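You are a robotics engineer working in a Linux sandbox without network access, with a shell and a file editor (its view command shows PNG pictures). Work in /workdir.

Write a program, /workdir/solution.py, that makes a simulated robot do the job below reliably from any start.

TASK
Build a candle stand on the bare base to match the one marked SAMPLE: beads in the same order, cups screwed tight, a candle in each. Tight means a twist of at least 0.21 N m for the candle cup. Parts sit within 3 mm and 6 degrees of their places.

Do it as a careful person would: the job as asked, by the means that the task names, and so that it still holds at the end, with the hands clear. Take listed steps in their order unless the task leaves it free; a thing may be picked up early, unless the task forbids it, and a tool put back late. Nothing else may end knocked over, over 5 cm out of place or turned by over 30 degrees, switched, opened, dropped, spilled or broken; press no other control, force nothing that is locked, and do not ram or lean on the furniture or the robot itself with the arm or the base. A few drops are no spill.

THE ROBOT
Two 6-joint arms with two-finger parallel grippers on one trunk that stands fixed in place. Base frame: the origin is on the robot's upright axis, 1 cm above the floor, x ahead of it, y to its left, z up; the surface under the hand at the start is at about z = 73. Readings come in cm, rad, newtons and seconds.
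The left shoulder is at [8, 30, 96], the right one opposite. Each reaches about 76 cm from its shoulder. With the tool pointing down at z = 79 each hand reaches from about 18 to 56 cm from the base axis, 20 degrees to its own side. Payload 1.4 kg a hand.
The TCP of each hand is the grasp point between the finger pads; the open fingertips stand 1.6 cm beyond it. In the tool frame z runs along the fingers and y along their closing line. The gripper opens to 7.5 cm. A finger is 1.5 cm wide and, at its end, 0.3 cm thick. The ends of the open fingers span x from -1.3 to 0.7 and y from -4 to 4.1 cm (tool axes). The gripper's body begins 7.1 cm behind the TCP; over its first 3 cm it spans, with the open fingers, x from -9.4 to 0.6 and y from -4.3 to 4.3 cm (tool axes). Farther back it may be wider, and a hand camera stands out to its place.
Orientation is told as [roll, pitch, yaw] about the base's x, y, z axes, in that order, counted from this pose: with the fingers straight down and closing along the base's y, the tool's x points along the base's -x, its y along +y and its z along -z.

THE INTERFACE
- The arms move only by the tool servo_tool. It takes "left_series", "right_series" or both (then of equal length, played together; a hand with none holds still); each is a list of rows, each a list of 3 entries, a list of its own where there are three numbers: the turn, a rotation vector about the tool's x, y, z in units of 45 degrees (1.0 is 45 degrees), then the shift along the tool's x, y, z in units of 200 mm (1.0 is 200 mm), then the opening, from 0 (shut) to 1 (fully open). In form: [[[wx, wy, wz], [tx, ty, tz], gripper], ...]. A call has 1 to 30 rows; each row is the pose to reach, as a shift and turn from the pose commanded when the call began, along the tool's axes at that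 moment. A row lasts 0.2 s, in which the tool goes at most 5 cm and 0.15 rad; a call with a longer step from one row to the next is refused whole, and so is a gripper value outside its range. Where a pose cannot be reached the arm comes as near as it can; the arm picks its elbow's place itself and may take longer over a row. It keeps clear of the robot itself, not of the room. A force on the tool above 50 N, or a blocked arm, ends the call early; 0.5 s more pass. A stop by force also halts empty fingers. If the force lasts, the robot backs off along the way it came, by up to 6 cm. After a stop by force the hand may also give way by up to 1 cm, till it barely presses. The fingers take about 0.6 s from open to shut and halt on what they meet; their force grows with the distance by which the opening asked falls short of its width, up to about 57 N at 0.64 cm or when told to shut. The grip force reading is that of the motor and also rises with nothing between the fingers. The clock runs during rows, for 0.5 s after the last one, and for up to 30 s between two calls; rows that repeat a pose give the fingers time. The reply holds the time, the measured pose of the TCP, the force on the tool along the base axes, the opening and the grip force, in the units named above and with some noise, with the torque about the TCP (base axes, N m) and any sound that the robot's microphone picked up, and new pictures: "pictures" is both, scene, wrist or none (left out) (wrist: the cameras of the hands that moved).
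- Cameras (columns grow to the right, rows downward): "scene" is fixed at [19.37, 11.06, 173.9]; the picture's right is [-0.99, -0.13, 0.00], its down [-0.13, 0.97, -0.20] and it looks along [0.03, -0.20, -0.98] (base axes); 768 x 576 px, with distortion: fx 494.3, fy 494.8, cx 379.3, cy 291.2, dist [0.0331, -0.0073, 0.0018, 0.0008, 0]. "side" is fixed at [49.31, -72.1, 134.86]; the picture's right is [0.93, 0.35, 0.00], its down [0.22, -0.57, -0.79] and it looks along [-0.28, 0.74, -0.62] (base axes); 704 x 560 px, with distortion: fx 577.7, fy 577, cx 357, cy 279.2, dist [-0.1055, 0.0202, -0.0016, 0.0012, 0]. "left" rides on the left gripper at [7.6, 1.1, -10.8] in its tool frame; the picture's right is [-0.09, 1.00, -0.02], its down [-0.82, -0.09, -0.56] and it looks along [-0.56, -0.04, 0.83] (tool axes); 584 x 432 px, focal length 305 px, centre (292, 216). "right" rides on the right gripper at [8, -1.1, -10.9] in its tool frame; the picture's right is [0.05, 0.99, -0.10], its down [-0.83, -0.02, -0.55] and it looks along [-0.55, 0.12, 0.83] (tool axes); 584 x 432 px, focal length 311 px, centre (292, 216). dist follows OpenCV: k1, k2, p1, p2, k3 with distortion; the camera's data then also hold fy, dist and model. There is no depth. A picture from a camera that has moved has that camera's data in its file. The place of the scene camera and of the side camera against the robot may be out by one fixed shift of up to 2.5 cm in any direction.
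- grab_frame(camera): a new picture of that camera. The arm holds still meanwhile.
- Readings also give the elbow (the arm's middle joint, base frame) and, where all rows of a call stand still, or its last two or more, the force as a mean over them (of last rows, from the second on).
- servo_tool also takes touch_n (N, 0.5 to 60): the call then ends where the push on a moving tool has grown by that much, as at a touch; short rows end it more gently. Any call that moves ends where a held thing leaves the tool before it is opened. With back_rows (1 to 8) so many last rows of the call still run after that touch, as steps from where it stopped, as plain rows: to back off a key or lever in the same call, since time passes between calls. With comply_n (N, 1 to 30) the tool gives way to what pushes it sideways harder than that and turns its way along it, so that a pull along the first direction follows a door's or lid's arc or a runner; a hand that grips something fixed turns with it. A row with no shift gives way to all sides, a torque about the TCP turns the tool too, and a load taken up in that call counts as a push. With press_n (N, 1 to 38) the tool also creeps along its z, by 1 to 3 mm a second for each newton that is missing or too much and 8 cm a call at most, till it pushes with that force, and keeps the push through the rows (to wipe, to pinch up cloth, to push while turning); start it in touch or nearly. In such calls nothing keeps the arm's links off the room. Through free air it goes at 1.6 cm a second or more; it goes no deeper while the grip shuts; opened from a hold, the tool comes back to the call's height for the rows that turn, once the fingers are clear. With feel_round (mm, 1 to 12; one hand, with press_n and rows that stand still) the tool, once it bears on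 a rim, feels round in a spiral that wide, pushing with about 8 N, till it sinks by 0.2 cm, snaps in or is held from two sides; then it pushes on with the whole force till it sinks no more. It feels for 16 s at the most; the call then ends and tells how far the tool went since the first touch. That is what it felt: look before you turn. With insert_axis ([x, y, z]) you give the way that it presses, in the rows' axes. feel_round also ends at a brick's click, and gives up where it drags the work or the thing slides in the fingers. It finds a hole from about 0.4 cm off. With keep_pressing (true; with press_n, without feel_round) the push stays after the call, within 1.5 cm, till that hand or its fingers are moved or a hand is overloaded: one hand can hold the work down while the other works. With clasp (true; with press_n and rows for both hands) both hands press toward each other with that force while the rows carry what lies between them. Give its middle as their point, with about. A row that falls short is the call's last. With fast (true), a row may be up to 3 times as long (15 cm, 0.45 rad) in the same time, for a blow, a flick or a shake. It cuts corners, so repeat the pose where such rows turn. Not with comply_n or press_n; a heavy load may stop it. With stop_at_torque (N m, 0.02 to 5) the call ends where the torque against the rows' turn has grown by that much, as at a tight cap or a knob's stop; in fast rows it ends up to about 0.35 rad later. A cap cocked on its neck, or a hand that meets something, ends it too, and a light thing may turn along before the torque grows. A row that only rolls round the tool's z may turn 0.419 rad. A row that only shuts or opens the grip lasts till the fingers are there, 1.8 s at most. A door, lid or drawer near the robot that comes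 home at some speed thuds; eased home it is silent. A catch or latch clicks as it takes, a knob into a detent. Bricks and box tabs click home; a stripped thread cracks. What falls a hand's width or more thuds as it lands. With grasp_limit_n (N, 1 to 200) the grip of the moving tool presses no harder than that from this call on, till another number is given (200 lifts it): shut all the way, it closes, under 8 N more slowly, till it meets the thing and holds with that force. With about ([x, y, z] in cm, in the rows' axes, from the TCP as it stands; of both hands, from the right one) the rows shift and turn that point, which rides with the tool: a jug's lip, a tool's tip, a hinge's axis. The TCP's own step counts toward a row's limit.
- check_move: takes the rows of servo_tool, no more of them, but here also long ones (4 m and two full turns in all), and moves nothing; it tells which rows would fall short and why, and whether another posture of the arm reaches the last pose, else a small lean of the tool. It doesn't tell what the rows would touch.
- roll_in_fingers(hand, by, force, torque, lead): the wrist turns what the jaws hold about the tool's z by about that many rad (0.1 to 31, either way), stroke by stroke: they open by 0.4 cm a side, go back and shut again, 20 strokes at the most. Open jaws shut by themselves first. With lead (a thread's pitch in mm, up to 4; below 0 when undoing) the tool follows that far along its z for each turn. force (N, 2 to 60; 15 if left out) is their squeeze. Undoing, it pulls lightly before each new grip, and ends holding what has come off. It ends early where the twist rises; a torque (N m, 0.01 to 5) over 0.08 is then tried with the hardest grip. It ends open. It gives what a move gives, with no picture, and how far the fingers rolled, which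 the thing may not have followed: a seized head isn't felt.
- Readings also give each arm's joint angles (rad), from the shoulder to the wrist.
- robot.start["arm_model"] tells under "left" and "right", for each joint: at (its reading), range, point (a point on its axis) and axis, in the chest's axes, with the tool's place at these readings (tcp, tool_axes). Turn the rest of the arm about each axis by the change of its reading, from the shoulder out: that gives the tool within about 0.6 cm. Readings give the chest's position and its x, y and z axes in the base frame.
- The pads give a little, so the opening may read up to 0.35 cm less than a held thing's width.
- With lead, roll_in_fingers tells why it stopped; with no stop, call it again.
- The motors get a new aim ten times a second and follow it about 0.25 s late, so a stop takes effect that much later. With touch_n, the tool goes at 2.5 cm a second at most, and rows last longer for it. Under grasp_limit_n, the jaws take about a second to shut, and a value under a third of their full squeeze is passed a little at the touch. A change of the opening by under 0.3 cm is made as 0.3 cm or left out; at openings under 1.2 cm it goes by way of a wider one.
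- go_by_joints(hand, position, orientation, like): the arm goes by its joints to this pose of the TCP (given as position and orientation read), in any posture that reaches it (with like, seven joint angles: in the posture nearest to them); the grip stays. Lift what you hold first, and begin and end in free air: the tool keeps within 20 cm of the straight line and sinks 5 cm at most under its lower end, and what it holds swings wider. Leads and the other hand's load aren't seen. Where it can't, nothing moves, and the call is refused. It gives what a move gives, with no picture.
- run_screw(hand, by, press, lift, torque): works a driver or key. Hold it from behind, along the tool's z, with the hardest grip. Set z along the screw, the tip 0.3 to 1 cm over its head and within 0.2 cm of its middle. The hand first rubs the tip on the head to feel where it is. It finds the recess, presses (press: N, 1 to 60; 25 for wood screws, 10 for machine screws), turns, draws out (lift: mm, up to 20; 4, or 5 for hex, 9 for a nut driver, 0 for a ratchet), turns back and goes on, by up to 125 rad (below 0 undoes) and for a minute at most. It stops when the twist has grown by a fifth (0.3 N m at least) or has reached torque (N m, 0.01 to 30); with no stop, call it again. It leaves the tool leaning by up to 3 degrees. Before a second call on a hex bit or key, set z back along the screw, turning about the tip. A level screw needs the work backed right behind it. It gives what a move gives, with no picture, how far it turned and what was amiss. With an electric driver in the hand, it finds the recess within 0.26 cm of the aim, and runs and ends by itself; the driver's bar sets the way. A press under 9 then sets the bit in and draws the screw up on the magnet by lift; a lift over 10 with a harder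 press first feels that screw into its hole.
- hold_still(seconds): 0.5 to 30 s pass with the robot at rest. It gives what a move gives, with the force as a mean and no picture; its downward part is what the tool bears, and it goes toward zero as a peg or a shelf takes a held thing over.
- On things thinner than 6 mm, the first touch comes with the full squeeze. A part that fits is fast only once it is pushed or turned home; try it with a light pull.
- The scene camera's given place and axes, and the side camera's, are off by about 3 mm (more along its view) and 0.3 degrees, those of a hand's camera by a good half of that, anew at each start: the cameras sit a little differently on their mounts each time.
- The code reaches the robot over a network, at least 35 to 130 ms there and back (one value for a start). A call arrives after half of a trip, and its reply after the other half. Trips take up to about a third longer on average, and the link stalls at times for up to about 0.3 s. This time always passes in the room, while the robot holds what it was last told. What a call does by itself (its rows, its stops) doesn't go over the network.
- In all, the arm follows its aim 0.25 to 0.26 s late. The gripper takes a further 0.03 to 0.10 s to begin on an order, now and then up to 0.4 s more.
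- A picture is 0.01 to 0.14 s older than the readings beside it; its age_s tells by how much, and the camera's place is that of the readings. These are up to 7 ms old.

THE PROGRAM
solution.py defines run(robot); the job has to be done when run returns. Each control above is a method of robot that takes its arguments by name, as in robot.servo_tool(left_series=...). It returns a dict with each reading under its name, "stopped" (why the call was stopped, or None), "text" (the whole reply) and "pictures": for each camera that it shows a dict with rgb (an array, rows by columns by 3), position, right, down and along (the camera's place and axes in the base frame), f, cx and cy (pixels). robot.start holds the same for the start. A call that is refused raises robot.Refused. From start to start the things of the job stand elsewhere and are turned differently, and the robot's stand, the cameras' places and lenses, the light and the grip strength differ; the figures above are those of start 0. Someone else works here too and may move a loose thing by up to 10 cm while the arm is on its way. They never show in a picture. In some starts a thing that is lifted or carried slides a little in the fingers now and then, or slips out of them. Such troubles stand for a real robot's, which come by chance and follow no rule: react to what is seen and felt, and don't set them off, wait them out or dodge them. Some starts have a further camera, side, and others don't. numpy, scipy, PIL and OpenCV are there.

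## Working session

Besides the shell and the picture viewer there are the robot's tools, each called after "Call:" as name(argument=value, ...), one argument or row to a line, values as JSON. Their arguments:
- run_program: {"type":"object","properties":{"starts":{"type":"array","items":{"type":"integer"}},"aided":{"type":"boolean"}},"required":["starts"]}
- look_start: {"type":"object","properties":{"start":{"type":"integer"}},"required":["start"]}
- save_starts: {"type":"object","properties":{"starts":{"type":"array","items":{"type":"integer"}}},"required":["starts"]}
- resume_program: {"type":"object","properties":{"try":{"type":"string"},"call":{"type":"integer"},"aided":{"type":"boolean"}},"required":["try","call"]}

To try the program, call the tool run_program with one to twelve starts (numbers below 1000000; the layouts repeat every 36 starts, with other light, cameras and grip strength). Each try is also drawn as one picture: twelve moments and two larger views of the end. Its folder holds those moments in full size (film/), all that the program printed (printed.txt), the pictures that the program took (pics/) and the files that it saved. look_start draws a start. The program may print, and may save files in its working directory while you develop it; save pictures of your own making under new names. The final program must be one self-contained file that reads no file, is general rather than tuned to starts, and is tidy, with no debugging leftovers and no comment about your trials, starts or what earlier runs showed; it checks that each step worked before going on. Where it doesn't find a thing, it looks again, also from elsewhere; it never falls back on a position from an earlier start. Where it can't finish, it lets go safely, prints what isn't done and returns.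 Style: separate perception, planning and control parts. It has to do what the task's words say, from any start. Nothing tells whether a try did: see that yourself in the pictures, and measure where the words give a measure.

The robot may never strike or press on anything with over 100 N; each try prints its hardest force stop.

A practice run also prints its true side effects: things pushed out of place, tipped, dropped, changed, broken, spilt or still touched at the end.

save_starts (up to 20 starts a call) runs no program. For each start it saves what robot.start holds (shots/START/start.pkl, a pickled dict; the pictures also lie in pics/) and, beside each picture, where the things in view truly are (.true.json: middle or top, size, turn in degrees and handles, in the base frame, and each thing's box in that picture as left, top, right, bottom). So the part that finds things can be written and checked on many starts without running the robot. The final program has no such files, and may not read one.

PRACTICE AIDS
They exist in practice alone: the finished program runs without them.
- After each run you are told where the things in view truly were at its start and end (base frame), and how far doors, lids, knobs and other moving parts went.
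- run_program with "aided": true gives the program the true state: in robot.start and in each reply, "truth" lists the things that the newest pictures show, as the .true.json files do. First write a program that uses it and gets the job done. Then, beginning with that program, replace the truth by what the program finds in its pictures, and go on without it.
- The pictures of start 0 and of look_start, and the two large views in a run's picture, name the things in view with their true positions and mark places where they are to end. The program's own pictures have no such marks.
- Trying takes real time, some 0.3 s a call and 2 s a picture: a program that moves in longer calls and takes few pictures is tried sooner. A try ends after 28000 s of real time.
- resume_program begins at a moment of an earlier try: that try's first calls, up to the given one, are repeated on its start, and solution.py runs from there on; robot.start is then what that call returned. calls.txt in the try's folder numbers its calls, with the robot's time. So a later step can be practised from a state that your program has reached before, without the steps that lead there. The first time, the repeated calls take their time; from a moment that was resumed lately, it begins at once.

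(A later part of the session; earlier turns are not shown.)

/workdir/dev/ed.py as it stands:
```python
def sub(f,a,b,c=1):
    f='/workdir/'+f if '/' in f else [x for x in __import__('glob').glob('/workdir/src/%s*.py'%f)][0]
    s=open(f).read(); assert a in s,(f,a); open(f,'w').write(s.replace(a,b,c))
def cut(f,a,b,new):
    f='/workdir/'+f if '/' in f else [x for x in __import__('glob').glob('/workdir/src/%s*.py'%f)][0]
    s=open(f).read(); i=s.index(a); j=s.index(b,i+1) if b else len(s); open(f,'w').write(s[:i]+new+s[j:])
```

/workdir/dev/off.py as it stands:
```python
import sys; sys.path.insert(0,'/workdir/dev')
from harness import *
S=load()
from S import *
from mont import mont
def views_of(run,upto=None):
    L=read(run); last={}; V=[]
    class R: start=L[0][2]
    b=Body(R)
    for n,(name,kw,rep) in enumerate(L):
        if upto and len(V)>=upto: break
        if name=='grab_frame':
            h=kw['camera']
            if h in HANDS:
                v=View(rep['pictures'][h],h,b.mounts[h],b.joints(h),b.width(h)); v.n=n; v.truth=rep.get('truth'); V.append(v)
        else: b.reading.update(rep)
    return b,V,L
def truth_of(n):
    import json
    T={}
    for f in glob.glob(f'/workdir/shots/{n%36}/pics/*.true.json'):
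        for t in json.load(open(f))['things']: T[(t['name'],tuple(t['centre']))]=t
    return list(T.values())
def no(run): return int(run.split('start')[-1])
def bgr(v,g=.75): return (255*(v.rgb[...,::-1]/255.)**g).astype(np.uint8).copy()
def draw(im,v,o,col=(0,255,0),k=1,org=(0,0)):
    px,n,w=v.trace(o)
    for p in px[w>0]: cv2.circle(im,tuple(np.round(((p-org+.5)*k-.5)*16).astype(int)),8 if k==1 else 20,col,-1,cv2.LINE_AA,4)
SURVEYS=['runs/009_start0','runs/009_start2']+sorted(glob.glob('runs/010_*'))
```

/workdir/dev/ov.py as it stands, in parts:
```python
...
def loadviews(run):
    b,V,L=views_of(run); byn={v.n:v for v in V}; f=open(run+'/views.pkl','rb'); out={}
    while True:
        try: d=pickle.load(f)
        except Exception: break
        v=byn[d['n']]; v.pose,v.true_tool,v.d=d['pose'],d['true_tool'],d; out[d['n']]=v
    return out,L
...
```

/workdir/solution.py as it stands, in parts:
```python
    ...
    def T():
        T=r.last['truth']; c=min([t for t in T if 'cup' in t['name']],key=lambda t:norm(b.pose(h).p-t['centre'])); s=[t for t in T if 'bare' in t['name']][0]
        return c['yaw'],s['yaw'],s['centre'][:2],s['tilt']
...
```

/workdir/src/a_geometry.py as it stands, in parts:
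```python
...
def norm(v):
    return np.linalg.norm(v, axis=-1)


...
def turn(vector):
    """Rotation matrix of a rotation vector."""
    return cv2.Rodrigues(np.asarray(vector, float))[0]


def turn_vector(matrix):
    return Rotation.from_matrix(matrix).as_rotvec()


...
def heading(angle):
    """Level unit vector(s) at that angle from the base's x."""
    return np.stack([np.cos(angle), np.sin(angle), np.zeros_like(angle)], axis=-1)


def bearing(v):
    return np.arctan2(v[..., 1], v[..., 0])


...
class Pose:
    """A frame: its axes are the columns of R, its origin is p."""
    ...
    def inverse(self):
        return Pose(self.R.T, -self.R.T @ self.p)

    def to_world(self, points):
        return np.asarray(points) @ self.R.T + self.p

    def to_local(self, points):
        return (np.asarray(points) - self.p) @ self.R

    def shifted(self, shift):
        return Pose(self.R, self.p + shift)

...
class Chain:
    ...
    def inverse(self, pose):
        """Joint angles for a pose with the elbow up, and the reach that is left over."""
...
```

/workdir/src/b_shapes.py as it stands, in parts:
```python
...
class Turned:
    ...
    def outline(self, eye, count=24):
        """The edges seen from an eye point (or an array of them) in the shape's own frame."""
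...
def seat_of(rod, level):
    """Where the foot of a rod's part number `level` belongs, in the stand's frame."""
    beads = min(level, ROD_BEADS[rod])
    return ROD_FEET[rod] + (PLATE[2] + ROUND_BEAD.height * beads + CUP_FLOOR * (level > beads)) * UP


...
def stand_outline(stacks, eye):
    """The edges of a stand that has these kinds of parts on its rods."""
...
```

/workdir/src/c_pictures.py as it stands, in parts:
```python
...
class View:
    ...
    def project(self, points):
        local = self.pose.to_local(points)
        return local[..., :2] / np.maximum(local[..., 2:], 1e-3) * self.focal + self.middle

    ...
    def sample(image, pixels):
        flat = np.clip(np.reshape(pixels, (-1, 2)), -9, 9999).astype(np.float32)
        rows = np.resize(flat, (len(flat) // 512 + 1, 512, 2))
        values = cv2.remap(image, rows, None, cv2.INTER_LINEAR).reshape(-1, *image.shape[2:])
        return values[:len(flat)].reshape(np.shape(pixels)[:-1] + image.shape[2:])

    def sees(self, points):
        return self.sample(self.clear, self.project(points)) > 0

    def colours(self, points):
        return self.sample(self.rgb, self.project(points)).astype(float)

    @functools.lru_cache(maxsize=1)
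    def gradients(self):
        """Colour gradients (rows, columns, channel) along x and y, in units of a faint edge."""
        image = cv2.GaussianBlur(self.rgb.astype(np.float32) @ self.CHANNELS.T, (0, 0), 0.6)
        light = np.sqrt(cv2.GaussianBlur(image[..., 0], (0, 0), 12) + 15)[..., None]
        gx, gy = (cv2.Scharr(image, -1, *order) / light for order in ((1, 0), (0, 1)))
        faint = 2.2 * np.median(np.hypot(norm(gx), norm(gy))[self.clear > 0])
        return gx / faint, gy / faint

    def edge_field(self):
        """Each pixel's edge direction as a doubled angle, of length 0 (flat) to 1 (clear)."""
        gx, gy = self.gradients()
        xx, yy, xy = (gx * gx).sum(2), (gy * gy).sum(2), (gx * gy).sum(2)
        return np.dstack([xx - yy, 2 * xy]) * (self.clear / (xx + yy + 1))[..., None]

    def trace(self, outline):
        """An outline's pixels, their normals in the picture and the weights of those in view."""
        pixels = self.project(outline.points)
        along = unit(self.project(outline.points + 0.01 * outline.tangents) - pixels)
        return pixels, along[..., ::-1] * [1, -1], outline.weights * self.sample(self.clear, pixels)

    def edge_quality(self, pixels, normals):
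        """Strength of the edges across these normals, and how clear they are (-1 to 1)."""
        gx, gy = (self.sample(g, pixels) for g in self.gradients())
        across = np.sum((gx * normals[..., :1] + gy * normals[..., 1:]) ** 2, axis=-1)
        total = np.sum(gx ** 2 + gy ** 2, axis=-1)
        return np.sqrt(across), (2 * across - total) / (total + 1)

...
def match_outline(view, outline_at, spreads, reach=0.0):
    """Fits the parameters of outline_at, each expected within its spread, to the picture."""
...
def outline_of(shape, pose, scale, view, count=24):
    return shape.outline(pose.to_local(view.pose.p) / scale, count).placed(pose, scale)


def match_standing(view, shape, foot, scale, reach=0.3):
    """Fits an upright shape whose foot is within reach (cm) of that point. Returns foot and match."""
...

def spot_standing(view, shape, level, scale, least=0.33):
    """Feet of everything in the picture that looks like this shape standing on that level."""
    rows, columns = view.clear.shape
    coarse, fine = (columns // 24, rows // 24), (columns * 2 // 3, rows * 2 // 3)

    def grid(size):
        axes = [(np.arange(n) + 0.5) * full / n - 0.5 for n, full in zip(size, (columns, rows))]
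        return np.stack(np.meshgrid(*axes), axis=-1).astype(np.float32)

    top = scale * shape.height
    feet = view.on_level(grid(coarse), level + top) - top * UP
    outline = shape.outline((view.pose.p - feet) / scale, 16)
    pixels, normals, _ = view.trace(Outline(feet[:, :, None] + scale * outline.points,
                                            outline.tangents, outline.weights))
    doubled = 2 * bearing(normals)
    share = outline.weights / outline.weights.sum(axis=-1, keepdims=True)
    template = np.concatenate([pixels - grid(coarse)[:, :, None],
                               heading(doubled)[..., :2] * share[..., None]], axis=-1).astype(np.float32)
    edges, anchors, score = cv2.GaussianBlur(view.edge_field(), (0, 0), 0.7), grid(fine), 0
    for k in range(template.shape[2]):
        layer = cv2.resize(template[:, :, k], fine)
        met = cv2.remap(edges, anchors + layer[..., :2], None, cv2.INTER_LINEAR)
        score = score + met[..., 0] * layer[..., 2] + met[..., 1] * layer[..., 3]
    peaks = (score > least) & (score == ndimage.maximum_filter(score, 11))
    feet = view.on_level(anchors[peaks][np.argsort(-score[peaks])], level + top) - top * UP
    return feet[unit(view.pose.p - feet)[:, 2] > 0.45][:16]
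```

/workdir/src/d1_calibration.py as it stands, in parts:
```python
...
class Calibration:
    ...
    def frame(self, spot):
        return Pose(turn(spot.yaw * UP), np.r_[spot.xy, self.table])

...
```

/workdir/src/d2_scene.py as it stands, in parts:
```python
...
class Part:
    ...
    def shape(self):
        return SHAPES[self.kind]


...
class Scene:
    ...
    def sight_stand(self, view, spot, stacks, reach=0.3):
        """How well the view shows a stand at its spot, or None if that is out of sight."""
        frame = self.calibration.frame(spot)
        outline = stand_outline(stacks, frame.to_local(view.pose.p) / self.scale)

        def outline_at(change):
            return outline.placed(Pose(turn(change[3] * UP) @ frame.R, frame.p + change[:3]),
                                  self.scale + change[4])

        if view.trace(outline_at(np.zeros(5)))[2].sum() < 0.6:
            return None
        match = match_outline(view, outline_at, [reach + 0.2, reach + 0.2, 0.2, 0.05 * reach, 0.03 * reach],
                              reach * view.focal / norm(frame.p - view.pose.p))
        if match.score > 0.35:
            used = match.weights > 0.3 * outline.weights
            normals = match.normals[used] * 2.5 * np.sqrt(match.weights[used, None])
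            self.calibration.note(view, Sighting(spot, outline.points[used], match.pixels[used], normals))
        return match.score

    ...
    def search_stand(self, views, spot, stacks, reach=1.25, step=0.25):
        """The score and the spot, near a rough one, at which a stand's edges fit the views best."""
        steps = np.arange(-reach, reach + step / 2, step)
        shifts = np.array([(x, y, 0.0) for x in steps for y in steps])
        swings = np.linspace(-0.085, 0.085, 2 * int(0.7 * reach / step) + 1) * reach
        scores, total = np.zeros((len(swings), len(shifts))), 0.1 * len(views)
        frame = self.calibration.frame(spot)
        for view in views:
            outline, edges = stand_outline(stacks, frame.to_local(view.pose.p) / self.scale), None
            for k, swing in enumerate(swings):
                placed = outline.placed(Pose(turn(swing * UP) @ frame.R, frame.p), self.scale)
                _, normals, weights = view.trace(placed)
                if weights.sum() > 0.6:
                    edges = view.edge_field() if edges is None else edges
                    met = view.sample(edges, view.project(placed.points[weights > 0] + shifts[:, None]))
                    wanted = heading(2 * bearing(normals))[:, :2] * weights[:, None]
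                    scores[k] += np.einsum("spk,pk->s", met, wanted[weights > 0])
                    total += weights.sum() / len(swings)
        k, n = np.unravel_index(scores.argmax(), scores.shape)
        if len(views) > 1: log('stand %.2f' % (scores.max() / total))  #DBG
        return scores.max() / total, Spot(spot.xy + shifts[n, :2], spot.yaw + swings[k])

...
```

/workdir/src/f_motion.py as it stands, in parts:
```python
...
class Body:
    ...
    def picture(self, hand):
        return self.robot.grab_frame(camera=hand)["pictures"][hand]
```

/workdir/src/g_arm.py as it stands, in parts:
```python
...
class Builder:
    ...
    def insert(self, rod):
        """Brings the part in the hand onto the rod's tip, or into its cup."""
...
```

```bash
cd /workdir && ls runs/016* runs/015*; cat runs/014_start0/out.txt | grep -v "look #" | grep -v settle | head -150
```

```text
runs/015_start41:
built.py
calls.txt
film
film.png
out.txt
printed.txt
rec.pkl
solution.py
views.pkl

runs/016_start41:
built.py
calls.txt
film
film.png
out.txt
pics
printed.txt
rec.pkl
solution.py
views.pkl
plate True [0.4]
stand 0.46
plate False [0.63]
stand 0.61
SURVEY #48 14 ca0.74 ca0.73 ca0.68 pe0.67 me0.65 pe0.65 me0.65 cu0.63 pe0.63 cu0.62 cr0.61 cr0.58 cu0.55 cr0.55 cpcc/mpcmcc/cpcc tb 73.22 sc 1.013
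ADD 2 crystal right [ 22.85 -34.61] t 63
  width 2.74 of 2.83
  held [-0.06 -0.02  1.98] 0.56
   poised [ 0.    0.23 -0.54]
   poised [-0.01  0.03 -0.37]
  peck crystal [-0.04 -0.02  0.81] [ 0.   -0.05  0.84]
  lowered [ 0.02 -0.01  0.01]
ADD 2 pearl right [23.1   0.54] t 118
SETBACK the pearl is not where it was
plate True [0.4]
stand 0.43
plate False [0.6]
stand 0.54
SURVEY #119 13 ca0.74 ca0.74 ca0.68 pe0.66 me0.66 cu0.64 pe0.61 me0.59 pe0.59 cr0.58 cu0.58 cr0.58 cu0.55 cpcc/mpcmcc/cpcc tb 73.02 sc 1.014
ADD 2 pearl right [25.37  6.96] t 186
  width 2.74 of 2.83
  held [-0.15 -0.03  1.73] 0.60
   poised [ 0.08  0.02 -0.41]
  peck pearl [ 0.01 -0.04  0.76] [ 0.01 -0.1   0.73]
  lowered [ 0.08 -0.04  0.03]
ADD 2 cup right [ 36.91 -33.93] t 233
  width 3.65 of 3.80
  held [-0.26  0.    2.27] 0.57
   poised [ 0.01  0.17 -0.46]
   poised [ 0.02 -0.06 -0.51]
  peck cup [-0.01 -0.02  0.38] [0.01 0.   0.35]
  screw -0.022913832493181425 100 -100 0.4508112311640389
   cup #159 press -0 [-0.03  0.01  0.42] [-1.0, -0.7, 3.9] [0.03, -0.1, 0.01] T 80.7 122.0 0 [33.8, -7.1] -99.0
   cup #160 full -99 [0.02 0.07 0.42] [3.5, 3.6, 4.7] [-0.08, -0.17, 0.06] T 80.7 24.0 0 [33.8, -7.1] -99.0
   cup #166 back 101 [ 0.07 -0.14 -0.36] [0.7, 0.5, 0.2] [-0.04, 0.0, 0.0] T 80.7 24.0 0 [33.8, -7.1] -99.0
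   cup #167 press 100 [ 0.11 -0.11 -0.41] [2.4, 2.8, 3.8] [0.06, 0.09, -0.01] T 80.7 24.0 0 [33.8, -7.1] -99.0
   cup #168 full -99 [-0.02  0.04 -0.48] [-5.0, -4.1, 2.8] [0.1, -0.5, 0.1] T 80.6 -175.0 0 [33.8, -7.1] -99.0
   cup #174 back 100 [ 0.07 -0.05 -0.41] [2.3, 2.5, -0.1] [-0.21, 0.02, -0.04] T 80.6 -175.0 0 [33.8, -7.1] -99.0
   cup #175 press 101 [ 0.11 -0.07 -0.46] [3.6, 4.7, 3.9] [-0.23, 0.32, -0.01] T 80.6 -175.0 0 [33.8, -7.1] -99.0
   cup #176 full -100 [-0.04  0.11 -0.49] [2.5, 2.0, 4.7] [-0.02, -0.15, 0.08] T 80.6 -13.0 0 [33.8, -7.1] -99.0
   cup #182 back 101 [ 0.12 -0.07 -0.38] [1.2, 1.3, -0.5] [0.06, 0.13, 0.01] T 80.6 -13.0 0 [33.7, -7.1] -99.0
   cup #183 press 101 [ 0.1  -0.   -0.46] [-2.3, -1.9, 4.7] [-0.24, 0.38, 0.06] T 80.6 -13.0 0 [33.7, -7.1] -99.0
   cup #184 full -100 [ 0.1   0.03 -0.47] [4.4, 4.0, 4.1] [-0.29, 0.2, 0.11] T 80.5 147.0 0 [33.7, -7.1] -99.0
   cup #190 back 100 [ 0.08 -0.08 -0.49] [1.4, 0.0, 0.3] [0.06, -0.21, -0.04] T 80.5 146.0 0 [33.7, -7.1] -99.0
   cup #191 press 100 [ 0.1  -0.06 -0.53] [3.8, 3.8, 3.2] [-0.35, 0.45, -0.09] T 80.5 146.0 0 [33.7, -7.1] -99.0
   cup #192 full -99 [ 0.05  0.03 -0.58] [2.6, 0.9, 3.4] [0.25, -0.52, 0.1] T 80.5 -52.0 0 [33.7, -7.1] -99.0
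   cup #198 back 101 [ 0.1  -0.08 -0.54] [1.3, 1.1, 0.2] [-0.18, -0.06, -0.01] T 80.5 -52.0 0 [33.7, -7.1] -99.0
   cup #199 press 100 [ 0.1  -0.04 -0.66] [1.6, 2.5, 8.4] [0.06, 0.29, 0.08] T 80.5 -52.0 0 [33.7, -7.1] -99.0
  #200 TEXT ['stopped in row 24 (right hand): the torque grew by the amount asked; the commanded pose is now the measured one']
   cup #200 stop -62 [-0.29 -0.09 -0.57] [-6.9, -5.6, 0.5] [0.03, -0.19, -0.24] T 80.4 147.0 0 [33.6, -7.1] -98.0
   cup #201 more -62 [-0.3  -0.04 -0.72] [-7.8, -5.0, 7.8] [-0.51, -0.18, -0.2] T 80.4 147.0 0 [33.6, -7.1] -98.0
   cup #202 more -63 [-0.28 -0.04 -0.71] [-1.0, -1.8, 7.6] [0.32, -0.25, 0.4] T 80.4 147.0 0 [33.6, -7.1] -98.0
   cup #203 more -67 [-0.27 -0.03 -0.72] [-3.0, -2.0, 8.1] [-0.26, -0.09, 0.42] T 80.4 142.0 0 [33.6, -7.1] -98.0
   cup #204 more -72 [-0.24  0.   -0.7 ] [6.4, 5.5, 7.4] [-0.43, 0.35, 0.67] T 80.4 138.0 0 [33.5, -7.1] -98.0
   cup #205 more -76 [-0.28  0.07 -0.7 ] [2.3, 1.5, 8.3] [-0.09, 0.01, 0.77] T 80.4 134.0 0 [33.5, -7.1] -98.0
   cup #206 more -81 [-0.26  0.09 -0.7 ] [2.1, 1.2, 7.9] [0.06, -0.19, 0.67] T 80.4 130.0 0 [33.5, -7.1] -98.0
  total 1059.111695217808
ADD 2 candle right [ 24.59 -15.95] t 355
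  width 2.83 of 2.93
  held [-0.04 -0.    4.81] 0.56
   poised [ 0.04  0.22 -0.43]
   poised [ 0.01  0.04 -0.4 ]
  peck candle [-0.   -0.04  0.75] [ 0.02 -0.05  0.73]
  lowered [ 0.03 -0.04  0.6 ]
ADD 0 crystal right [31.17 12.03] t 393
  width 2.72 of 2.83
  held [-0.08  0.    1.87] 0.67
   poised [-0.08  0.06 -0.52]
   poised [-0.03  0.06 -0.48]
  peck crystal [-0.06  0.04  0.92] [-0.07  0.01  0.92]
  lowered [-0.04  0.01  0.08]
ADD 0 pearl right [25.66 13.22] t 427
  width 2.74 of 2.83
  held [-0.12 -0.03  1.86] 0.66
   poised [ 0.01 -0.1  -0.45]
   poised [-0.01 -0.06 -0.47]
  peck pearl [ 0.03 -0.05  0.83] [ 0.04 -0.06  0.82]
  lowered [ 0.03 -0.05  0.06]
FETCH cup left [39.44 16.83] [27.2  9.8 73.1] lean 0
  width 3.72 of 3.81
  held [-0.2   0.01  2.2 ] 0.52
ADD 0 cup right [27.04  9.8 ] t 496
  width 3.65 of 3.81
  held [-0.4  -0.01  2.2 ] 0.51
   poised [-0.08  0.07 -0.46]
   poised [-0.05 -0.01 -0.49]
  peck cup [-0.05  0.02  0.52] [-0.01 -0.    0.52]
  screw -15.111436555111348 100 -100 0.2838811894460065
   cup #324 step -34 [ 0.02 -0.03  0.26] [4.4, 1.7, 7.2] [0.01, 0.04, 0.08] T 80.7 -140.0 0 [33.7, -7.2] -97.0
   cup #325 step -55 [ 0.04 -0.04  0.24] [4.0, 1.7, 6.5] [-0.05, -0.04, 0.07] T 80.7 -160.0 0 [33.7, -7.2] -97.0
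   cup #326 step -75 [-0.01  0.09  0.23] [4.8, 1.0, 8.5] [-0.23, 0.48, 0.07] T 80.7 180.0 0 [33.7, -7.2] -97.0
   cup #327 step -95 [0.01 0.04 0.21] [2.3, -1.8, 10.1] [0.03, -0.1, 0.08] T 80.7 160.0 0 [33.7, -7.2] -97.0
   cup #333 back 101 [ 0.18 -0.21 -0.01] [1.3, 0.1, 0.2] [-0.25, 0.31, -0.08] T 80.7 159.0 0 [33.7, -7.2] -97.0
   cup #334 step 82 [ 0.16 -0.31 -0.09] [1.1, 0.6, 5.9] [-0.17, 0.8, 0.09] T 80.7 141.0 0 [33.7, -7.2] -97.0
   cup #335 step 62 [ 0.07 -0.27 -0.07] [1.8, 1.6, 5.4] [0.03, 0.65, 0.08] T 80.7 121.0 0 [33.7, -7.2] -97.0
   cup #336 step 42 [ 0.   -0.31 -0.1 ] [-1.9, -2.1, 5.0] [0.01, 0.37, 0.06] T 80.7 101.0 0 [33.7, -7.2] -97.0
   cup #337 step 22 [-0.1  -0.25 -0.14] [-4.3, -2.5, 4.9] [0.28, 0.11, 0.06] T 80.7 81.0 0 [33.7, -7.2] -97.0
   cup #338 step 1 [-0.14 -0.18 -0.1 ] [0.9, 0.3, 3.4] [0.02, -0.22, 0.12] T 80.6 61.0 0 [33.7, -7.2] -97.0
   cup #339 step -19 [-0.14 -0.14 -0.1 ] [0.2, -0.4, 4.7] [0.33, -0.23, 0.09] T 80.6 41.0 0 [33.7, -7.2] -97.0
   cup #340 step -40 [-0.15  0.01 -0.11] [3.9, 1.3, 6.6] [0.1, 0.03, 0.12] T 80.6 21.0 0 [33.7, -7.2] -97.0
   cup #341 step -60 [-0.13  0.07 -0.14] [2.4, 1.3, 6.0] [0.22, -0.2, 0.1] T 80.6 1.0 0 [33.7, -7.2] -97.0
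   cup #342 step -80 [-0.06  0.13 -0.14] [-0.6, 0.2, 6.3] [-0.1, -0.11, 0.08] T 80.6 -19.0 0 [33.7, -7.2] -97.0
   cup #343 step -100 [ 0.01  0.18 -0.13] [2.9, 0.9, 7.4] [-0.16, 0.25, 0.08] T 80.6 -39.0 0 [33.7, -7.2] -97.0
   cup #349 back 101 [ 0.17 -0.16 -0.13] [0.5, -0.1, -0.7] [0.13, -0.23, 0.05] T 80.6 -39.0 0 [33.7, -7.2] -97.0
   cup #350 step 81 [ 0.15 -0.15 -0.19] [-6.0, -4.8, 5.7] [0.42, -0.34, 0.12] T 80.6 -59.0 0 [33.7, -7.2] -97.0
   cup #351 step 62 [ 0.15 -0.29 -0.17] [0.1, 1.6, 5.4] [-0.07, 0.03, 0.1] T 80.6 -78.0 0 [33.7, -7.2] -97.0
   cup #352 step 42 [ 0.12 -0.27 -0.18] [-0.1, 0.0, 5.4] [0.08, 0.51, 0.04] T 80.6 -97.0 0 [33.7, -7.2] -97.0
   cup #353 step 22 [ 0.06 -0.25 -0.2 ] [-2.8, -1.4, 3.7] [0.06, 0.27, 0.08] T 80.6 -118.0 0 [33.7, -7.2] -97.0
   cup #354 step 1 [ 0.03 -0.21 -0.19] [-4.9, -3.1, 4.5] [0.08, -0.09, 0.11] T 80.6 -138.0 0 [33.7, -7.2] -97.0
   cup #355 step -19 [-0.   -0.13 -0.19] [1.6, 0.7, 4.0] [0.25, -0.02, 0.09] T 80.6 -157.0 0 [33.7, -7.2] -97.0
   cup #356 step -40 [ 0.03 -0.14 -0.18] [4.4, 2.1, 5.7] [-0.16, 0.06, 0.11] T 80.6 -178.0 0 [33.7, -7.2] -97.0
   cup #357 step -60 [ 0.03 -0.06 -0.19] [2.6, 1.1, 5.4] [-0.2, 0.06, 0.05] T 80.6 162.0 0 [33.7, -7.2] -97.0
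   cup #358 step -80 [ 0.07 -0.03 -0.21] [3.0, 1.0, 6.4] [-0.45, 0.19, 0.06] T 80.6 142.0 0 [33.7, -7.2] -97.0
   cup #359 step -100 [ 0.12  0.   -0.24] [2.7, 0.5, 6.9] [-0.34, 0.15, 0.04] T 80.6 122.0 0 [33.7, -7.2] -97.0
   cup #365 back 101 [ 0.11 -0.16 -0.16] [-0.2, -0.9, -0.1] [0.05, -0.21, 0.01] T 80.6 122.0 0 [33.7, -7.2] -97.0
   cup #366 step 82 [ 0.18 -0.25 -0.23] [-5.4, -2.8, 5.1] [0.21, -0.11, 0.1] T 80.6 103.0 0 [33.7, -7.2] -97.0
   cup #367 step 62 [ 0.1  -0.24 -0.23] [-2.9, -2.6, 5.8] [0.19, 0.06, 0.06] T 80.6 83.0 0 [33.7, -7.2] -97.0
   cup #368 step 42 [ 0.1  -0.26 -0.25] [-5.6, -2.1, 4.5] [0.05, -0.29, 0.05] T 80.6 63.0 0 [33.7, -7.2] -97.0
   cup #369 step 22 [ 0.06 -0.21 -0.25] [-0.1, -1.5, 4.0] [0.14, 0.35, 0.08] T 80.5 43.0 0 [33.7, -7.2] -97.0
   cup #370 step 1 [ 0.04 -0.2  -0.23] [0.0, -1.7, 4.2] [0.06, 0.16, 0.05] T 80.5 23.0 0 [33.7, -7.2] -97.0
   cup #371 step -19 [ 0.02 -0.15 -0.24] [0.1, -0.6, 3.6] [0.2, -0.19, 0.1] T 80.5 3.0 0 [33.7, -7.2] -97.0
   cup #372 step -40 [ 0.01 -0.12 -0.22] [3.2, 1.1, 5.7] [-0.13, 0.01, 0.06] T 80.5 -17.0 0 [33.7, -7.2] -97.0
   cup #373 step -60 [ 0.04 -0.09 -0.24] [2.4, 1.3, 5.8] [-0.18, 0.07, 0.06] T 80.5 -37.0 0 [33.7, -7.2] -97.0
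   cup #374 step -80 [ 0.07 -0.04 -0.26] [3.5, 1.8, 7.4] [-0.45, 0.3, 0.08] T 80.5 -58.0 0 [33.7, -7.2] -97.0
   cup #375 step -100 [ 0.08  0.01 -0.27] [3.0, 0.2, 7.4] [-0.08, -0.1, 0.05] T 80.5 -77.0 0 [33.7, -7.2] -97.0
   cup #381 back 101 [ 0.13 -0.09 -0.25] [2.3, 1.1, -0.8] [-0.05, 0.07, -0.06] T 80.5 -76.0 0 [33.7, -7.2] -97.0
   cup #382 step 82 [ 0.17 -0.19 -0.28] [1.3, 2.1, 6.0] [-0.3, 0.69, 0.02] T 80.5 -95.0 0 [33.7, -7.2] -97.0
   cup #383 step 62 [ 0.11 -0.15 -0.26] [2.3, -0.7, 5.4] [0.07, 0.69, 0.08] T 80.5 -115.0 0 [33.7, -7.2] -97.0
   cup #384 step 42 [ 0.09 -0.18 -0.29] [-0.4, -0.4, 5.9] [0.19, 0.48, 0.11] T 80.5 -135.0 0 [33.7, -7.2] -97.0
   cup #385 step 21 [ 0.08 -0.16 -0.3 ] [-6.8, -3.7, 4.5] [0.1, -0.29, 0.09] T 80.5 -155.0 0 [33.7, -7.2] -97.0
   cup #386 step 1 [ 0.07 -0.11 -0.31] [-5.1, -4.4, 4.7] [0.29, -0.13, 0.1] T 80.5 -175.0 0 [33.7, -7.2] -97.0
   cup #387 step -19 [ 0.08 -0.11 -0.29] [3.4, 1.2, 3.9] [-0.11, -0.06, 0.1] T 80.5 165.0 0 [33.7, -7.2] -97.0
   cup #388 step -39 [ 0.06 -0.05 -0.29] [2.4, -0.9, 2.9] [0.08, -0.23, 0.12] T 80.5 145.0 0 [33.7, -7.2] -97.0
   cup #389 step -60 [ 0.09 -0.07 -0.3 ] [2.0, 0.9, 4.1] [0.0, -0.23, 0.08] T 80.5 125.0 0 [33.7, -7.2] -97.0
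   cup #390 step -80 [ 0.09 -0.04 -0.34] [1.1, 0.1, 6.9] [-0.09, -0.24, 0.12] T 80.5 105.0 0 [33.7, -7.2] -97.0
   cup #391 step -100 [ 0.12 -0.04 -0.33] [-0.4, -1.0, 4.5] [0.05, -0.26, 0.05] T 80.5 85.0 0 [33.7, -7.2] -97.0
   cup #397 back 101 [ 0.21 -0.2  -0.3 ] [1.6, 0.2, -0.4] [0.08, -0.03, 0.04] T 80.5 85.0 0 [33.7, -7.2] -97.0
   cup #398 step 82 [ 0.22 -0.3  -0.43] [-2.3, -1.6, 15.2] [0.08, 0.61, 0.08] T 80.5 65.0 0 [33.7, -7.2] -97.0
   cup #399 step 62 [ 0.16 -0.36 -0.44] [0.0, 1.5, 16.7] [-0.02, 0.54, 0.06] T 80.4 46.0 0 [33.7, -7.2] -97.0
   cup #400 step 42 [ 0.07 -0.35 -0.46] [-5.2, -2.4, 14.9] [0.2, -0.23, 0.11] T 80.4 26.0 0 [33.7, -7.2] -97.0
   cup #401 step 22 [ 0.01 -0.32 -0.45] [-0.8, -0.3, 15.0] [0.11, 0.22, 0.1] T 80.4 6.0 0 [33.7, -7.2] -97.0
   cup #402 step 1 [-0.01 -0.26 -0.45] [1.0, 1.2, 14.3] [-0.15, 0.13, 0.09] T 80.4 -14.0 0 [33.7, -7.2] -97.0
   cup #403 step -19 [-0.05 -0.18 -0.47] [0.9, 1.7, 12.9] [-0.34, 0.02, 0.09] T 80.4 -34.0 0 [33.7, -7.2] -97.0
   cup #404 step -39 [-0.05 -0.1  -0.5 ] [0.4, -0.5, 13.9] [0.03, -0.36, 0.11] T 80.4 -54.0 0 [33.7, -7.2] -97.0
   cup #405 step -60 [-0.   -0.03 -0.48] [2.5, 1.0, 16.0] [-0.46, 0.11, 0.08] T 80.4 -74.0 0 [33.7, -7.2] -97.0
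   cup #406 step -78 [-0.03  0.13 -0.51] [5.9, -0.9, 15.7] [-0.36, 0.67, 0.42] T 80.4 -92.0 0 [33.7, -7.2] -97.0
   cup #407 step -96 [ 0.09  0.11 -0.54] [0.6, -2.5, 16.4] [-0.09, 0.14, 0.69] T 80.4 -110.0 0 [33.7, -7.2] -97.0
   cup #413 back 101 [ 0.05 -0.18 -0.3 ] [-0.9, -0.6, 0.0] [-0.06, 0.0, -0.04] T 80.4 -110.0 0 [33.7, -7.2] -97.0
   cup #414 step 86 [ 0.09 -0.32 -0.5 ] [-2.1, 0.9, 15.7] [-0.06, 0.17, 0.8] T 80.4 -120.0 0 [33.7, -7.2] -97.0
   cup #415 step 68 [ 0.03 -0.29 -0.67] [-6.8, -0.1, 12.7] [-0.08, -0.21, 1.09] T 80.4 -125.0 0 [33.7, -7.2] -97.0
```

View /workdir/start0/pics/000_side.png

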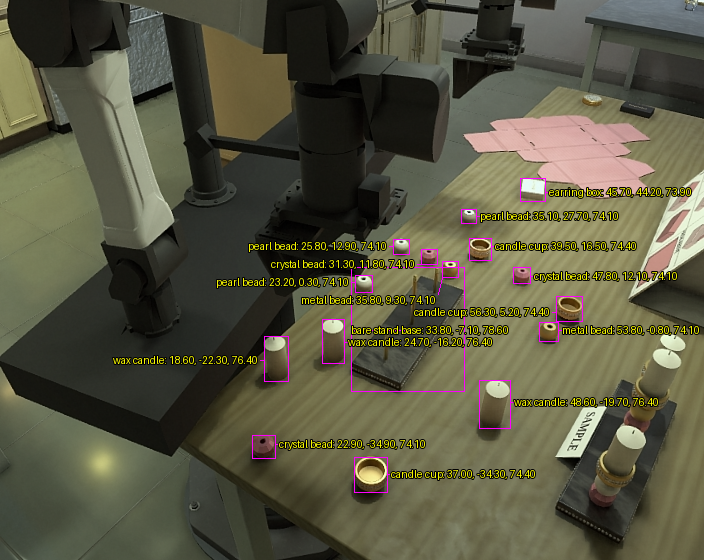

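```bash
cd /workdir && cat runs/016_start41/solution.py; cat runs/016_start41/out.txt | grep -v "look #" | grep -v settle | cut -c1-170 | head -90
```

```text
import sys; sys.path.insert(0,'/workdir/dev')
import live
from live import *
def body(r):
    h='left'; r.start={**r.start,'pictures':{k:r.grab_frame(camera=k)['pictures'][k] for k in('right','left')}}; b=Body(r)
    def T():
        T=r.last['truth']; c=min([t for t in T if 'cup' in t['name']],key=lambda t:norm(b.pose(h).p-t['centre'])); s=[t for t in T if 'bare' in t['name']][0]
        return c['yaw'],s['yaw'],s['centre'][:2],s['tilt']
    def rel(deg,dz,n=1,**k):
        rep=r.servo_tool(**{h+'_series':[[[0,0,deg/45*(i+1)/n],[0,0,dz/20*(i+1)/n],0] for i in range(n)]},**k); b.reading.update(rep); return rep
    b.picture(h); rel(0,-1.5,2); y0=T()[1]
    for i in range(20):
        rel(10,0,2)
        if abs(T()[1]-y0)>=3: break
    P('seat after',i*10+10,T(),b.twist(h))
    for dz in (0,2,2,1.5):
        rel(0,dz,3); y0=T()[1]; out=[]
        for i in range(7):
            rel(3,0); out.append((b.twist(h),int(wrap(T()[0]-T()[1],360)),int(T()[1])))
            if abs(T()[1]-y0)>=4: break
        P(b.reading[h+'_force'],b.pose(h).p,T()[2:],out)
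def run(robot): live.main(robot,body)
seat after 50 (-145.0, -32.0, [41.5, 32.3], 0) 0.15
[-2.4, -1.4, 5.8] [34.46 36.56 80.77] ([41.0, 31.6], 0) [(0.33, -113, -35), (0.15, -113, -38)]
[-2.6, -0.3, 20.3] [34.39 36.5  80.66] ([40.5, 31.1], 0) [(0.3, -115, -38), (0.33, -116, -40), (0.35, -116, -42)]
[-3.5, 1.1, 29.5] [34.17 36.43 80.37] ([40.1, 30.6], 0) [(0.42, -119, -42), (0.44, -122, -42), (0.63, -124, -42), (0.63, -126, -43), (0.53, -128, -44), (0.39, -129, -46)]
[-0.2, 1.1, 39.6] [33.89 36.23 80.14] ([39.6, 30.0], 0) [(0.61, -131, -46), (0.66, -133, -47), (0.54, -133, -50)]
END calls 27 t 454 real 51
```

```bash
cd /workdir && cat > /tmp/e.py <<'EOF'
import sys; sys.path.insert(0,'dev')
from ed import *
sub('c_','''    def edge_field(self):
''','''    @functools.lru_cache(maxsize=1)
    def edge_field(self):
''')
sub('c_','''    def edge_quality(self''','''    def rate_shifts(self, outline, shifts):
        """The weight of the outline that lies on edges, for each of these shifts in space."""
        _, normals, weights = self.trace(outline)
        used = weights > 0
        met = self.sample(self.edge_field(), self.project(outline.points[used] + shifts[:, None]))
        return np.einsum("spk,pk->s", met, heading(2 * bearing(normals[used]))[:, :2] * weights[used, None])

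    def edge_quality(self''')
sub('c_','''def spot_standing(''','''def apparent_size(view, shape, pose, scale):
    """The scale at which a shape at a known distance fits the picture."""
    def outline_at(change):
        moved = pose.shifted(view.pose.R[:, :2] @ change[:2] - change[2] * shape.height * pose.R[:, 2])
        return outline_of(shape, moved, scale + change[2], view, 64)

    return scale + match_outline(view, outline_at, [0.3, 0.3, 0.02], 3).change[2]


def match_held(view, shape, pose, size, reach):
    """Fits a shape that is near this pose in the tool frame, up to reach (cm) along the fingers."""
    shifts = np.array(list(itertools.product(np.arange(-0.5, 0.501, 0.05 / reach) * reach, np.linspace(-0.2, 0.2, 9),
                                             np.arange(-1, 1.001, 0.08 / reach) * reach)))
    rates = view.rate_shifts(outline_of(shape, view.true_tool @ pose, size, view, 32), shifts @ view.true_tool.R.T)
    pose = pose.shifted(shifts[np.argmax(rates * (1 - 0.08 * norm(shifts)))])
    top = pose.to_world(size * shape.height * UP)

    def pose_at(change):
        tilt = turn(np.r_[change[3:], 0])
        return Pose(tilt, top - tilt @ top + change[:3]) @ pose

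    match = match_outline(view, lambda change: outline_of(shape, view.true_tool @ pose_at(change), size, view, 64),
                          [0.3, 0.3, 0.3, TILT[0], TILT[1]])
    return pose_at(match.change), match
TILT=[0.01,0.05]

def spot_standing(''')
cut('d2','''            outline, edges = stand_outline(stacks, frame.to_local(view.pose.p) / self.scale), None''','''        k, n = np.unravel_index''','''            outline = stand_outline(stacks, frame.to_local(view.pose.p) / self.scale)
            for k, swing in enumerate(swings):
                placed = outline.placed(Pose(turn(swing * UP) @ frame.R, frame.p), self.scale)
                if (shown := view.trace(placed)[2].sum()) > 0.6:
                    scores[k] += view.rate_shifts(placed, shifts)
                    total += shown / len(swings)
''')
EOF
python3 /tmp/e.py; cat > dev/t20.py <<'EOF'
from ov import *
R=['runs/013_start44','runs/013_start41','runs/014_start0','runs/014_start48','runs/014_start44']
if len(sys.argv)>1: S.TILT[:]=eval(sys.argv[1])
st={}
for r in R:
    V,L=loadviews(r); V=list(V.values()); prev=None; seq=[]
    def flush():
        if len(seq)>1:
            a=np.array(seq); print(r[-2:],n0,kind[:4],'sz %.3f'%(size/sc),'first',a[0],'rest',np.median(a[1:],0),'sd',a[1:,:4].std(0))
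            st.setdefault(kind,[]).append(np.r_[a[0,:4],np.median(a[1:,:4],0)])
        seq.clear()
    for v in V:
        d=v.d; ld=d['load']
        if ld and ld.kind!='base':
            sh=SHAPES[ld.kind]
            if 'pick' in d['fn']:
                flush(); kind=ld.kind; n0=v.n; sc=prev.d['scale']
                p=min(prev.d['parts'],key=lambda p:norm(p.spot.xy-prev.true_tool.p[:2])); foot=np.r_[p.spot.xy,prev.d['table']]
                size=apparent_size(prev,sh,Pose(np.eye(3),foot),sc); p0=v.true_tool.inverse()@Pose(np.eye(3),foot); p0.p[1]=0; pose=p0; reach=1.0
            else: reach=.5
            if 'screw' not in d['fn']:
                pose2,m=match_held(v,sh,pose,size,reach)
                if 'pick' in d['fn']: pose=Pose(p0.R,pose2.p)
                seq.append(np.r_[pose2.p-p0.p,turn_vector(pose2.R@p0.R.T)[1]/DEG,m.score])
        prev=v
    flush()
for k,a in st.items(): print(k,np.median(a,0),np.std(a,0))
EOF
python3 dev/t20.py
```

```text
44 73 crys sz 1.006 first [-0.06  0.03  0.13  0.66  0.45] rest [-0.01  0.02  0.11  1.5   0.59] sd [0.01 0.   0.02 0.14]
41 76 crys sz 1.002 first [ 0.    0.04 -0.07 -1.55  0.7 ] rest [-0.    0.01 -0.09 -0.96  0.43] sd [0. 0. 0. 0.]
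41 90 crys sz 0.991 first [ 0.03  0.03 -0.03  2.09  0.46] rest [ 0.06  0.02 -0.04  2.23  0.53] sd [0.01 0.   0.01 0.2 ]
41 106 pear sz 1.007 first [-0.14  0.    0.28  2.2   0.54] rest [-0.13  0.01  0.21  1.27  0.55] sd [0.02 0.01 0.09 0.03]
41 125 crys sz 0.994 first [-0.02  0.02  0.02  0.38  0.69] rest [-0.05  0.02  0.03  0.73  0.66] sd [0. 0. 0. 0.]
41 139 crys sz 1.003 first [-0.12  0.04  0.09 -0.5   0.65] rest [-0.05  0.01  0.15  2.47  0.44] sd [0.05 0.   0.07 0.14]
41 158 pear sz 0.999 first [-0.15  0.03 -0.07 -2.04  0.66] rest [-0.15  0.02  0.08  1.61  0.5 ] sd [0.02 0.   0.02 0.04]
41 175 meta sz 0.998 first [-0.08 -0.01  0.18  1.32  0.53] rest [-0.13 -0.02  0.22  1.35  0.49] sd [0.03 0.   0.02 0.22]
41 196 pear sz 1.004 first [ 0.01 -0.01 -0.   -1.15  0.57] rest [-0.02 -0.03  0.22  1.86  0.65] sd [0.02 0.01 0.02 0.16]
41 223 crys sz 0.991 first [-0.06  0.01  0.02  0.58  0.69] rest [-0.07  0.03  0.02 -0.07  0.64] sd [0. 0. 0. 0.]
41 237 crys sz 1.001 first [-0.01  0.03  0.03 -0.05  0.64] rest [-0.01  0.01  0.12  2.63  0.53] sd [0.03 0.01 0.03 0.12]
41 258 meta sz 0.995 first [-0.07  0.05  0.03 -0.44  0.69] rest [-0.09  0.06  0.03 -0.84  0.62] sd [0. 0. 0. 0.]
41 272 meta sz 1.003 first [-0.07  0.03 -0.01 -2.45  0.62] rest [-0.15  0.02  0.24  1.08  0.53] sd [0.03 0.   0.04 0.33]
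41 291 cup sz 1.004 first [0.03 0.03 0.25 2.65 0.45] rest [ 0.18  0.03 -0.14  1.2   0.45] sd [0.04 0.01 0.02 0.57]
t0 54 crys sz 0.999 first [ 0.   -0.02  0.03  0.73  0.57] rest [ 0.03 -0.02  0.03  1.11  0.6 ] sd [0.01 0.   0.01 0.09]
t0 125 pear sz 1.007 first [ 0.06 -0.01 -0.01 -0.17  0.59] rest [-0.03 -0.02  0.16  0.72  0.69] sd [0.01 0.   0.01 0.17]
t0 145 cup sz 0.998 first [ 0.07 -0.01 -0.01  1.12  0.58] rest [ 0.16 -0.05 -0.13  1.46  0.55] sd [0.01 0.   0.02 0.07]
t0 217 cand sz 0.990 first [-0.01  0.03 -0.03 -0.26  0.63] rest [ 0.    0.02 -0.   -0.16  0.75] sd [0.07 0.01 0.03 0.41]
t0 242 crys sz 1.000 first [-0.01  0.01  0.05  0.32  0.65] rest [-0.02  0.02  0.11  0.92  0.58] sd [0.01 0.   0.02 0.15]
t0 265 pear sz 1.008 first [-0.02 -0.03  0.05 -0.23  0.63] rest [-0.07  0.    0.12 -0.39  0.72] sd [0.01 0.   0.02 0.03]
t0 292 cup sz 1.010 first [ 0.1   0.03 -0.1   1.02  0.59] rest [ 0.07 -0.01 -0.    1.51  0.56] sd [0. 0. 0. 0.]
t0 307 cup sz 0.990 first [ 0.23 -0.04 -0.31  1.37  0.61] rest [ 0.22 -0.07 -0.29  1.46  0.54] sd [0.02 0.01 0.02 0.07]
t0 435 cand sz 0.990 first [-0.05 -0.01 -0.04 -0.31  0.74] rest [-0.05 -0.02 -0.06 -0.3   0.74] sd [0.03 0.01 0.02 0.08]
48 75 crys sz 1.005 first [-0.12 -0.02  0.11  1.26  0.64] rest [-0.09  0.    0.09  1.68  0.57] sd [0.01 0.01 0.01 0.36]
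48 94 pear sz 1.007 first [-0.03 -0.    0.09  0.53  0.69] rest [-0.09 -0.    0.17  0.71  0.64] sd [0.01 0.   0.02 0.19]
48 111 cup sz 1.002 first [ 0.18 -0.01 -0.23  0.84  0.57] rest [ 0.06  0.03 -0.07  1.22  0.48] sd [0.02 0.01 0.02 0.13]
48 214 cand sz 0.995 first [-0.07 -0.01  0.06 -0.13  0.82] rest [-0.06 -0.01  0.06  0.14  0.85] sd [0.02 0.   0.01 0.07]
48 235 crys sz 1.025 first [ 0.15 -0.02 -0.23  0.49  0.66] rest [ 0.14 -0.02 -0.25  0.68  0.68] sd [0. 0. 0. 0.]
48 248 crys sz 0.998 first [-0.01 -0.04  0.06  1.43  0.69] rest [ 0.02 -0.03  0.08  2.36  0.62] sd [0.   0.   0.02 0.28]
48 269 pear sz 1.004 first [-0.   -0.03 -0.04 -0.81  0.66] rest [-0.04 -0.04  0.05 -0.29  0.65] sd [0.   0.   0.01 0.16]
48 291 cup sz 1.009 first [ 0.06 -0.03 -0.27  1.82  0.59] rest [-0.05 -0.04 -0.17  1.2   0.51] sd [0.   0.01 0.01 0.17]
48 469 cand sz 0.997 first [-0.05 -0.06 -0.02 -0.15  0.77] rest [-0.11 -0.05  0.04 -0.12  0.74] sd [0. 0. 0. 0.]
48 483 cand sz 0.994 first [-0.06  0.03 -0.   -0.33  0.89] rest [-0.05  0.02 -0.   -0.33  0.68] sd [0.01 0.   0.01 0.05]
44 75 crys sz 1.004 first [-0.08 -0.02  0.14  0.58  0.47] rest [-0.04 -0.01  0.13  1.43  0.54] sd [0.01 0.   0.01 0.1 ]
44 96 pear sz 1.006 first [ 0.   -0.02 -0.07 -1.95  0.65] rest [-0.06 -0.02  0.17  0.88  0.61] sd [0.   0.   0.01 0.14]
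44 120 cup sz 0.994 first [ 0.14 -0.02  0.05  1.54  0.42] rest [ 0.23  0.01 -0.22  1.04  0.51] sd [0.02 0.02 0.02 0.07]
44 220 cand sz 0.990 first [-0.06  0.01 -0.02  0.16  0.7 ] rest [-0.07  0.02  0.    0.06  0.74] sd [0. 0. 0. 0.]
44 233 cand sz 0.992 first [ 0.02  0.04 -0.04 -0.18  0.84] rest [ 0.02  0.04 -0.03 -0.11  0.77] sd [0. 0. 0. 0.]
crystal [-0.01  0.01  0.03  0.58 -0.01  0.01  0.08  1.43] [0.07 0.03 0.09 0.86 0.06 0.02 0.11 1.01]
pearl [-0.01 -0.01 -0.   -0.52 -0.06 -0.01  0.16  0.8 ] [0.07 0.02 0.11 1.3  0.04 0.02 0.06 0.76]
metal [-0.07  0.03  0.03 -0.44 -0.13  0.02  0.22  1.08] [0.01 0.03 0.08 1.54 0.03 0.03 0.1  0.97]
cup [ 0.1  -0.01 -0.1   1.37  0.16 -0.01 -0.14  1.22] [0.07 0.03 0.19 0.57 0.09 0.04 0.09 0.16]
candle [-0.05  0.01 -0.02 -0.18 -0.05  0.02 -0.   -0.12] [0.03 0.03 0.03 0.15 0.04 0.03 0.04 0.16]
```

```bash
cd /workdir && cat > dev/t21.py <<'EOF'
from ov import *
R=['runs/013_start44','runs/013_start41','runs/014_start0','runs/014_start48','runs/014_start44','runs/014_start41']
W=[['crystal','pearl','cup','candle'],['metal','pearl','crystal','metal','cup','candle'],['crystal','pearl','cup','candle']]
st={}
for r in R:
    V,L=loadviews(r)
    for v in V.values():
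        d=v.d
        if not d['base'] or not ('lower' in d['fn'] or 'screw' in d['fn']): continue
        fr=Pose(turn(d['base'].yaw*UP),np.r_[d['base'].xy,d['table']]); s=d['scale']
        rod=np.argmin(norm(fr.to_world(s*ROD_FEET)[:,:2]-v.true_tool.p[:2])); n=len(d['stacks'][rod]); out=[]
        for lev in (n-1,n):
            if lev>=len(W[rod]): continue
            f=fr.to_world(s*seat_of(rod,lev)); g,m=match_standing(v,SHAPES[W[rod][lev]],f,s,.25)
            st.setdefault((W[rod][lev],lev<n),[]).append((m.score,m.seen,norm(g-f)))
for k,a in sorted(st.items()): print(k,len(a),np.percentile(a,[0,20,50,80,100],axis=0).T.round(2).tolist())
EOF
python3 dev/t21.py; grep -h "look #" runs/014_start{0,48}/out.txt runs/013_start41/out.txt | awk 'NF>14' | sed 's/play.*sc [0-9.]*//' | awk 'NF>6' | head -50
```

```text
('candle', False) 54 [[0.05, 0.13, 0.16, 0.21, 0.27], [0.12, 0.43, 0.65, 0.82, 1.0], [0.01, 0.05, 0.16, 0.26, 0.41]]
('candle', True) 4 [[0.05, 0.39, 0.63, 0.65, 0.66], [1.0, 1.0, 1.0, 1.0, 1.0], [0.0, 0.01, 0.03, 0.12, 0.23]]
('crystal', False) 1 [[0.08, 0.08, 0.08, 0.08, 0.08], [1.0, 1.0, 1.0, 1.0, 1.0], [0.07, 0.07, 0.07, 0.07, 0.07]]
('crystal', True) 10 [[0.4, 0.41, 0.47, 0.5, 0.59], [1.0, 1.0, 1.0, 1.0, 1.0], [0.02, 0.02, 0.06, 0.08, 0.12]]
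('cup', False) 9 [[0.04, 0.05, 0.07, 0.09, 0.1], [0.95, 1.0, 1.0, 1.0, 1.0], [0.19, 0.22, 0.23, 0.27, 0.29]]
('cup', True) 54 [[0.04, 0.26, 0.43, 0.49, 0.57], [0.36, 0.8, 1.0, 1.0, 1.0], [0.01, 0.04, 0.08, 0.23, 0.46]]
('metal', False) 1 [[0.2, 0.2, 0.2, 0.2, 0.2], [1.0, 1.0, 1.0, 1.0, 1.0], [0.34, 0.34, 0.34, 0.34, 0.34]]
('metal', True) 2 [[0.42, 0.44, 0.47, 0.51, 0.53], [1.0, 1.0, 1.0, 1.0, 1.0], [0.03, 0.03, 0.03, 0.03, 0.03]]
('pearl', False) 10 [[0.14, 0.15, 0.17, 0.2, 0.22], [1.0, 1.0, 1.0, 1.0, 1.0], [0.01, 0.03, 0.18, 0.31, 0.48]]
('pearl', True) 9 [[0.37, 0.4, 0.44, 0.51, 0.56], [1.0, 1.0, 1.0, 1.0, 1.0], [0.04, 0.07, 0.1, 0.13, 0.15]]
   look #70 base 0.57 n 4  pea[23  1] 0.07
   look #244 base 0.64 n 4  cup[39 17] 0.26
   look #267 base 0.62 n 4  cup[39 17] 0.25
   look #276 base 0.62 n 3  cup[39 17] 0.23
   look #282 base 0.59 n 3  cup[39 17] 0.30
   look #437 base 0.63 n 4  met[36 10] 0.25
   look #443 base 0.64 n 4  met[36 10] 0.26
   look #449 base 0.62 n 4  met[36 10] 0.28
   look #285 base None n 5  pea[ 45 -19] 0.28
   look #289 base None n 5  pea[ 45 -19] 0.30
   look #291 base None n 3  pea[ 45 -19] 0.22
   look #189 base 0.42 n 4  cup[47 21] 0.29
```

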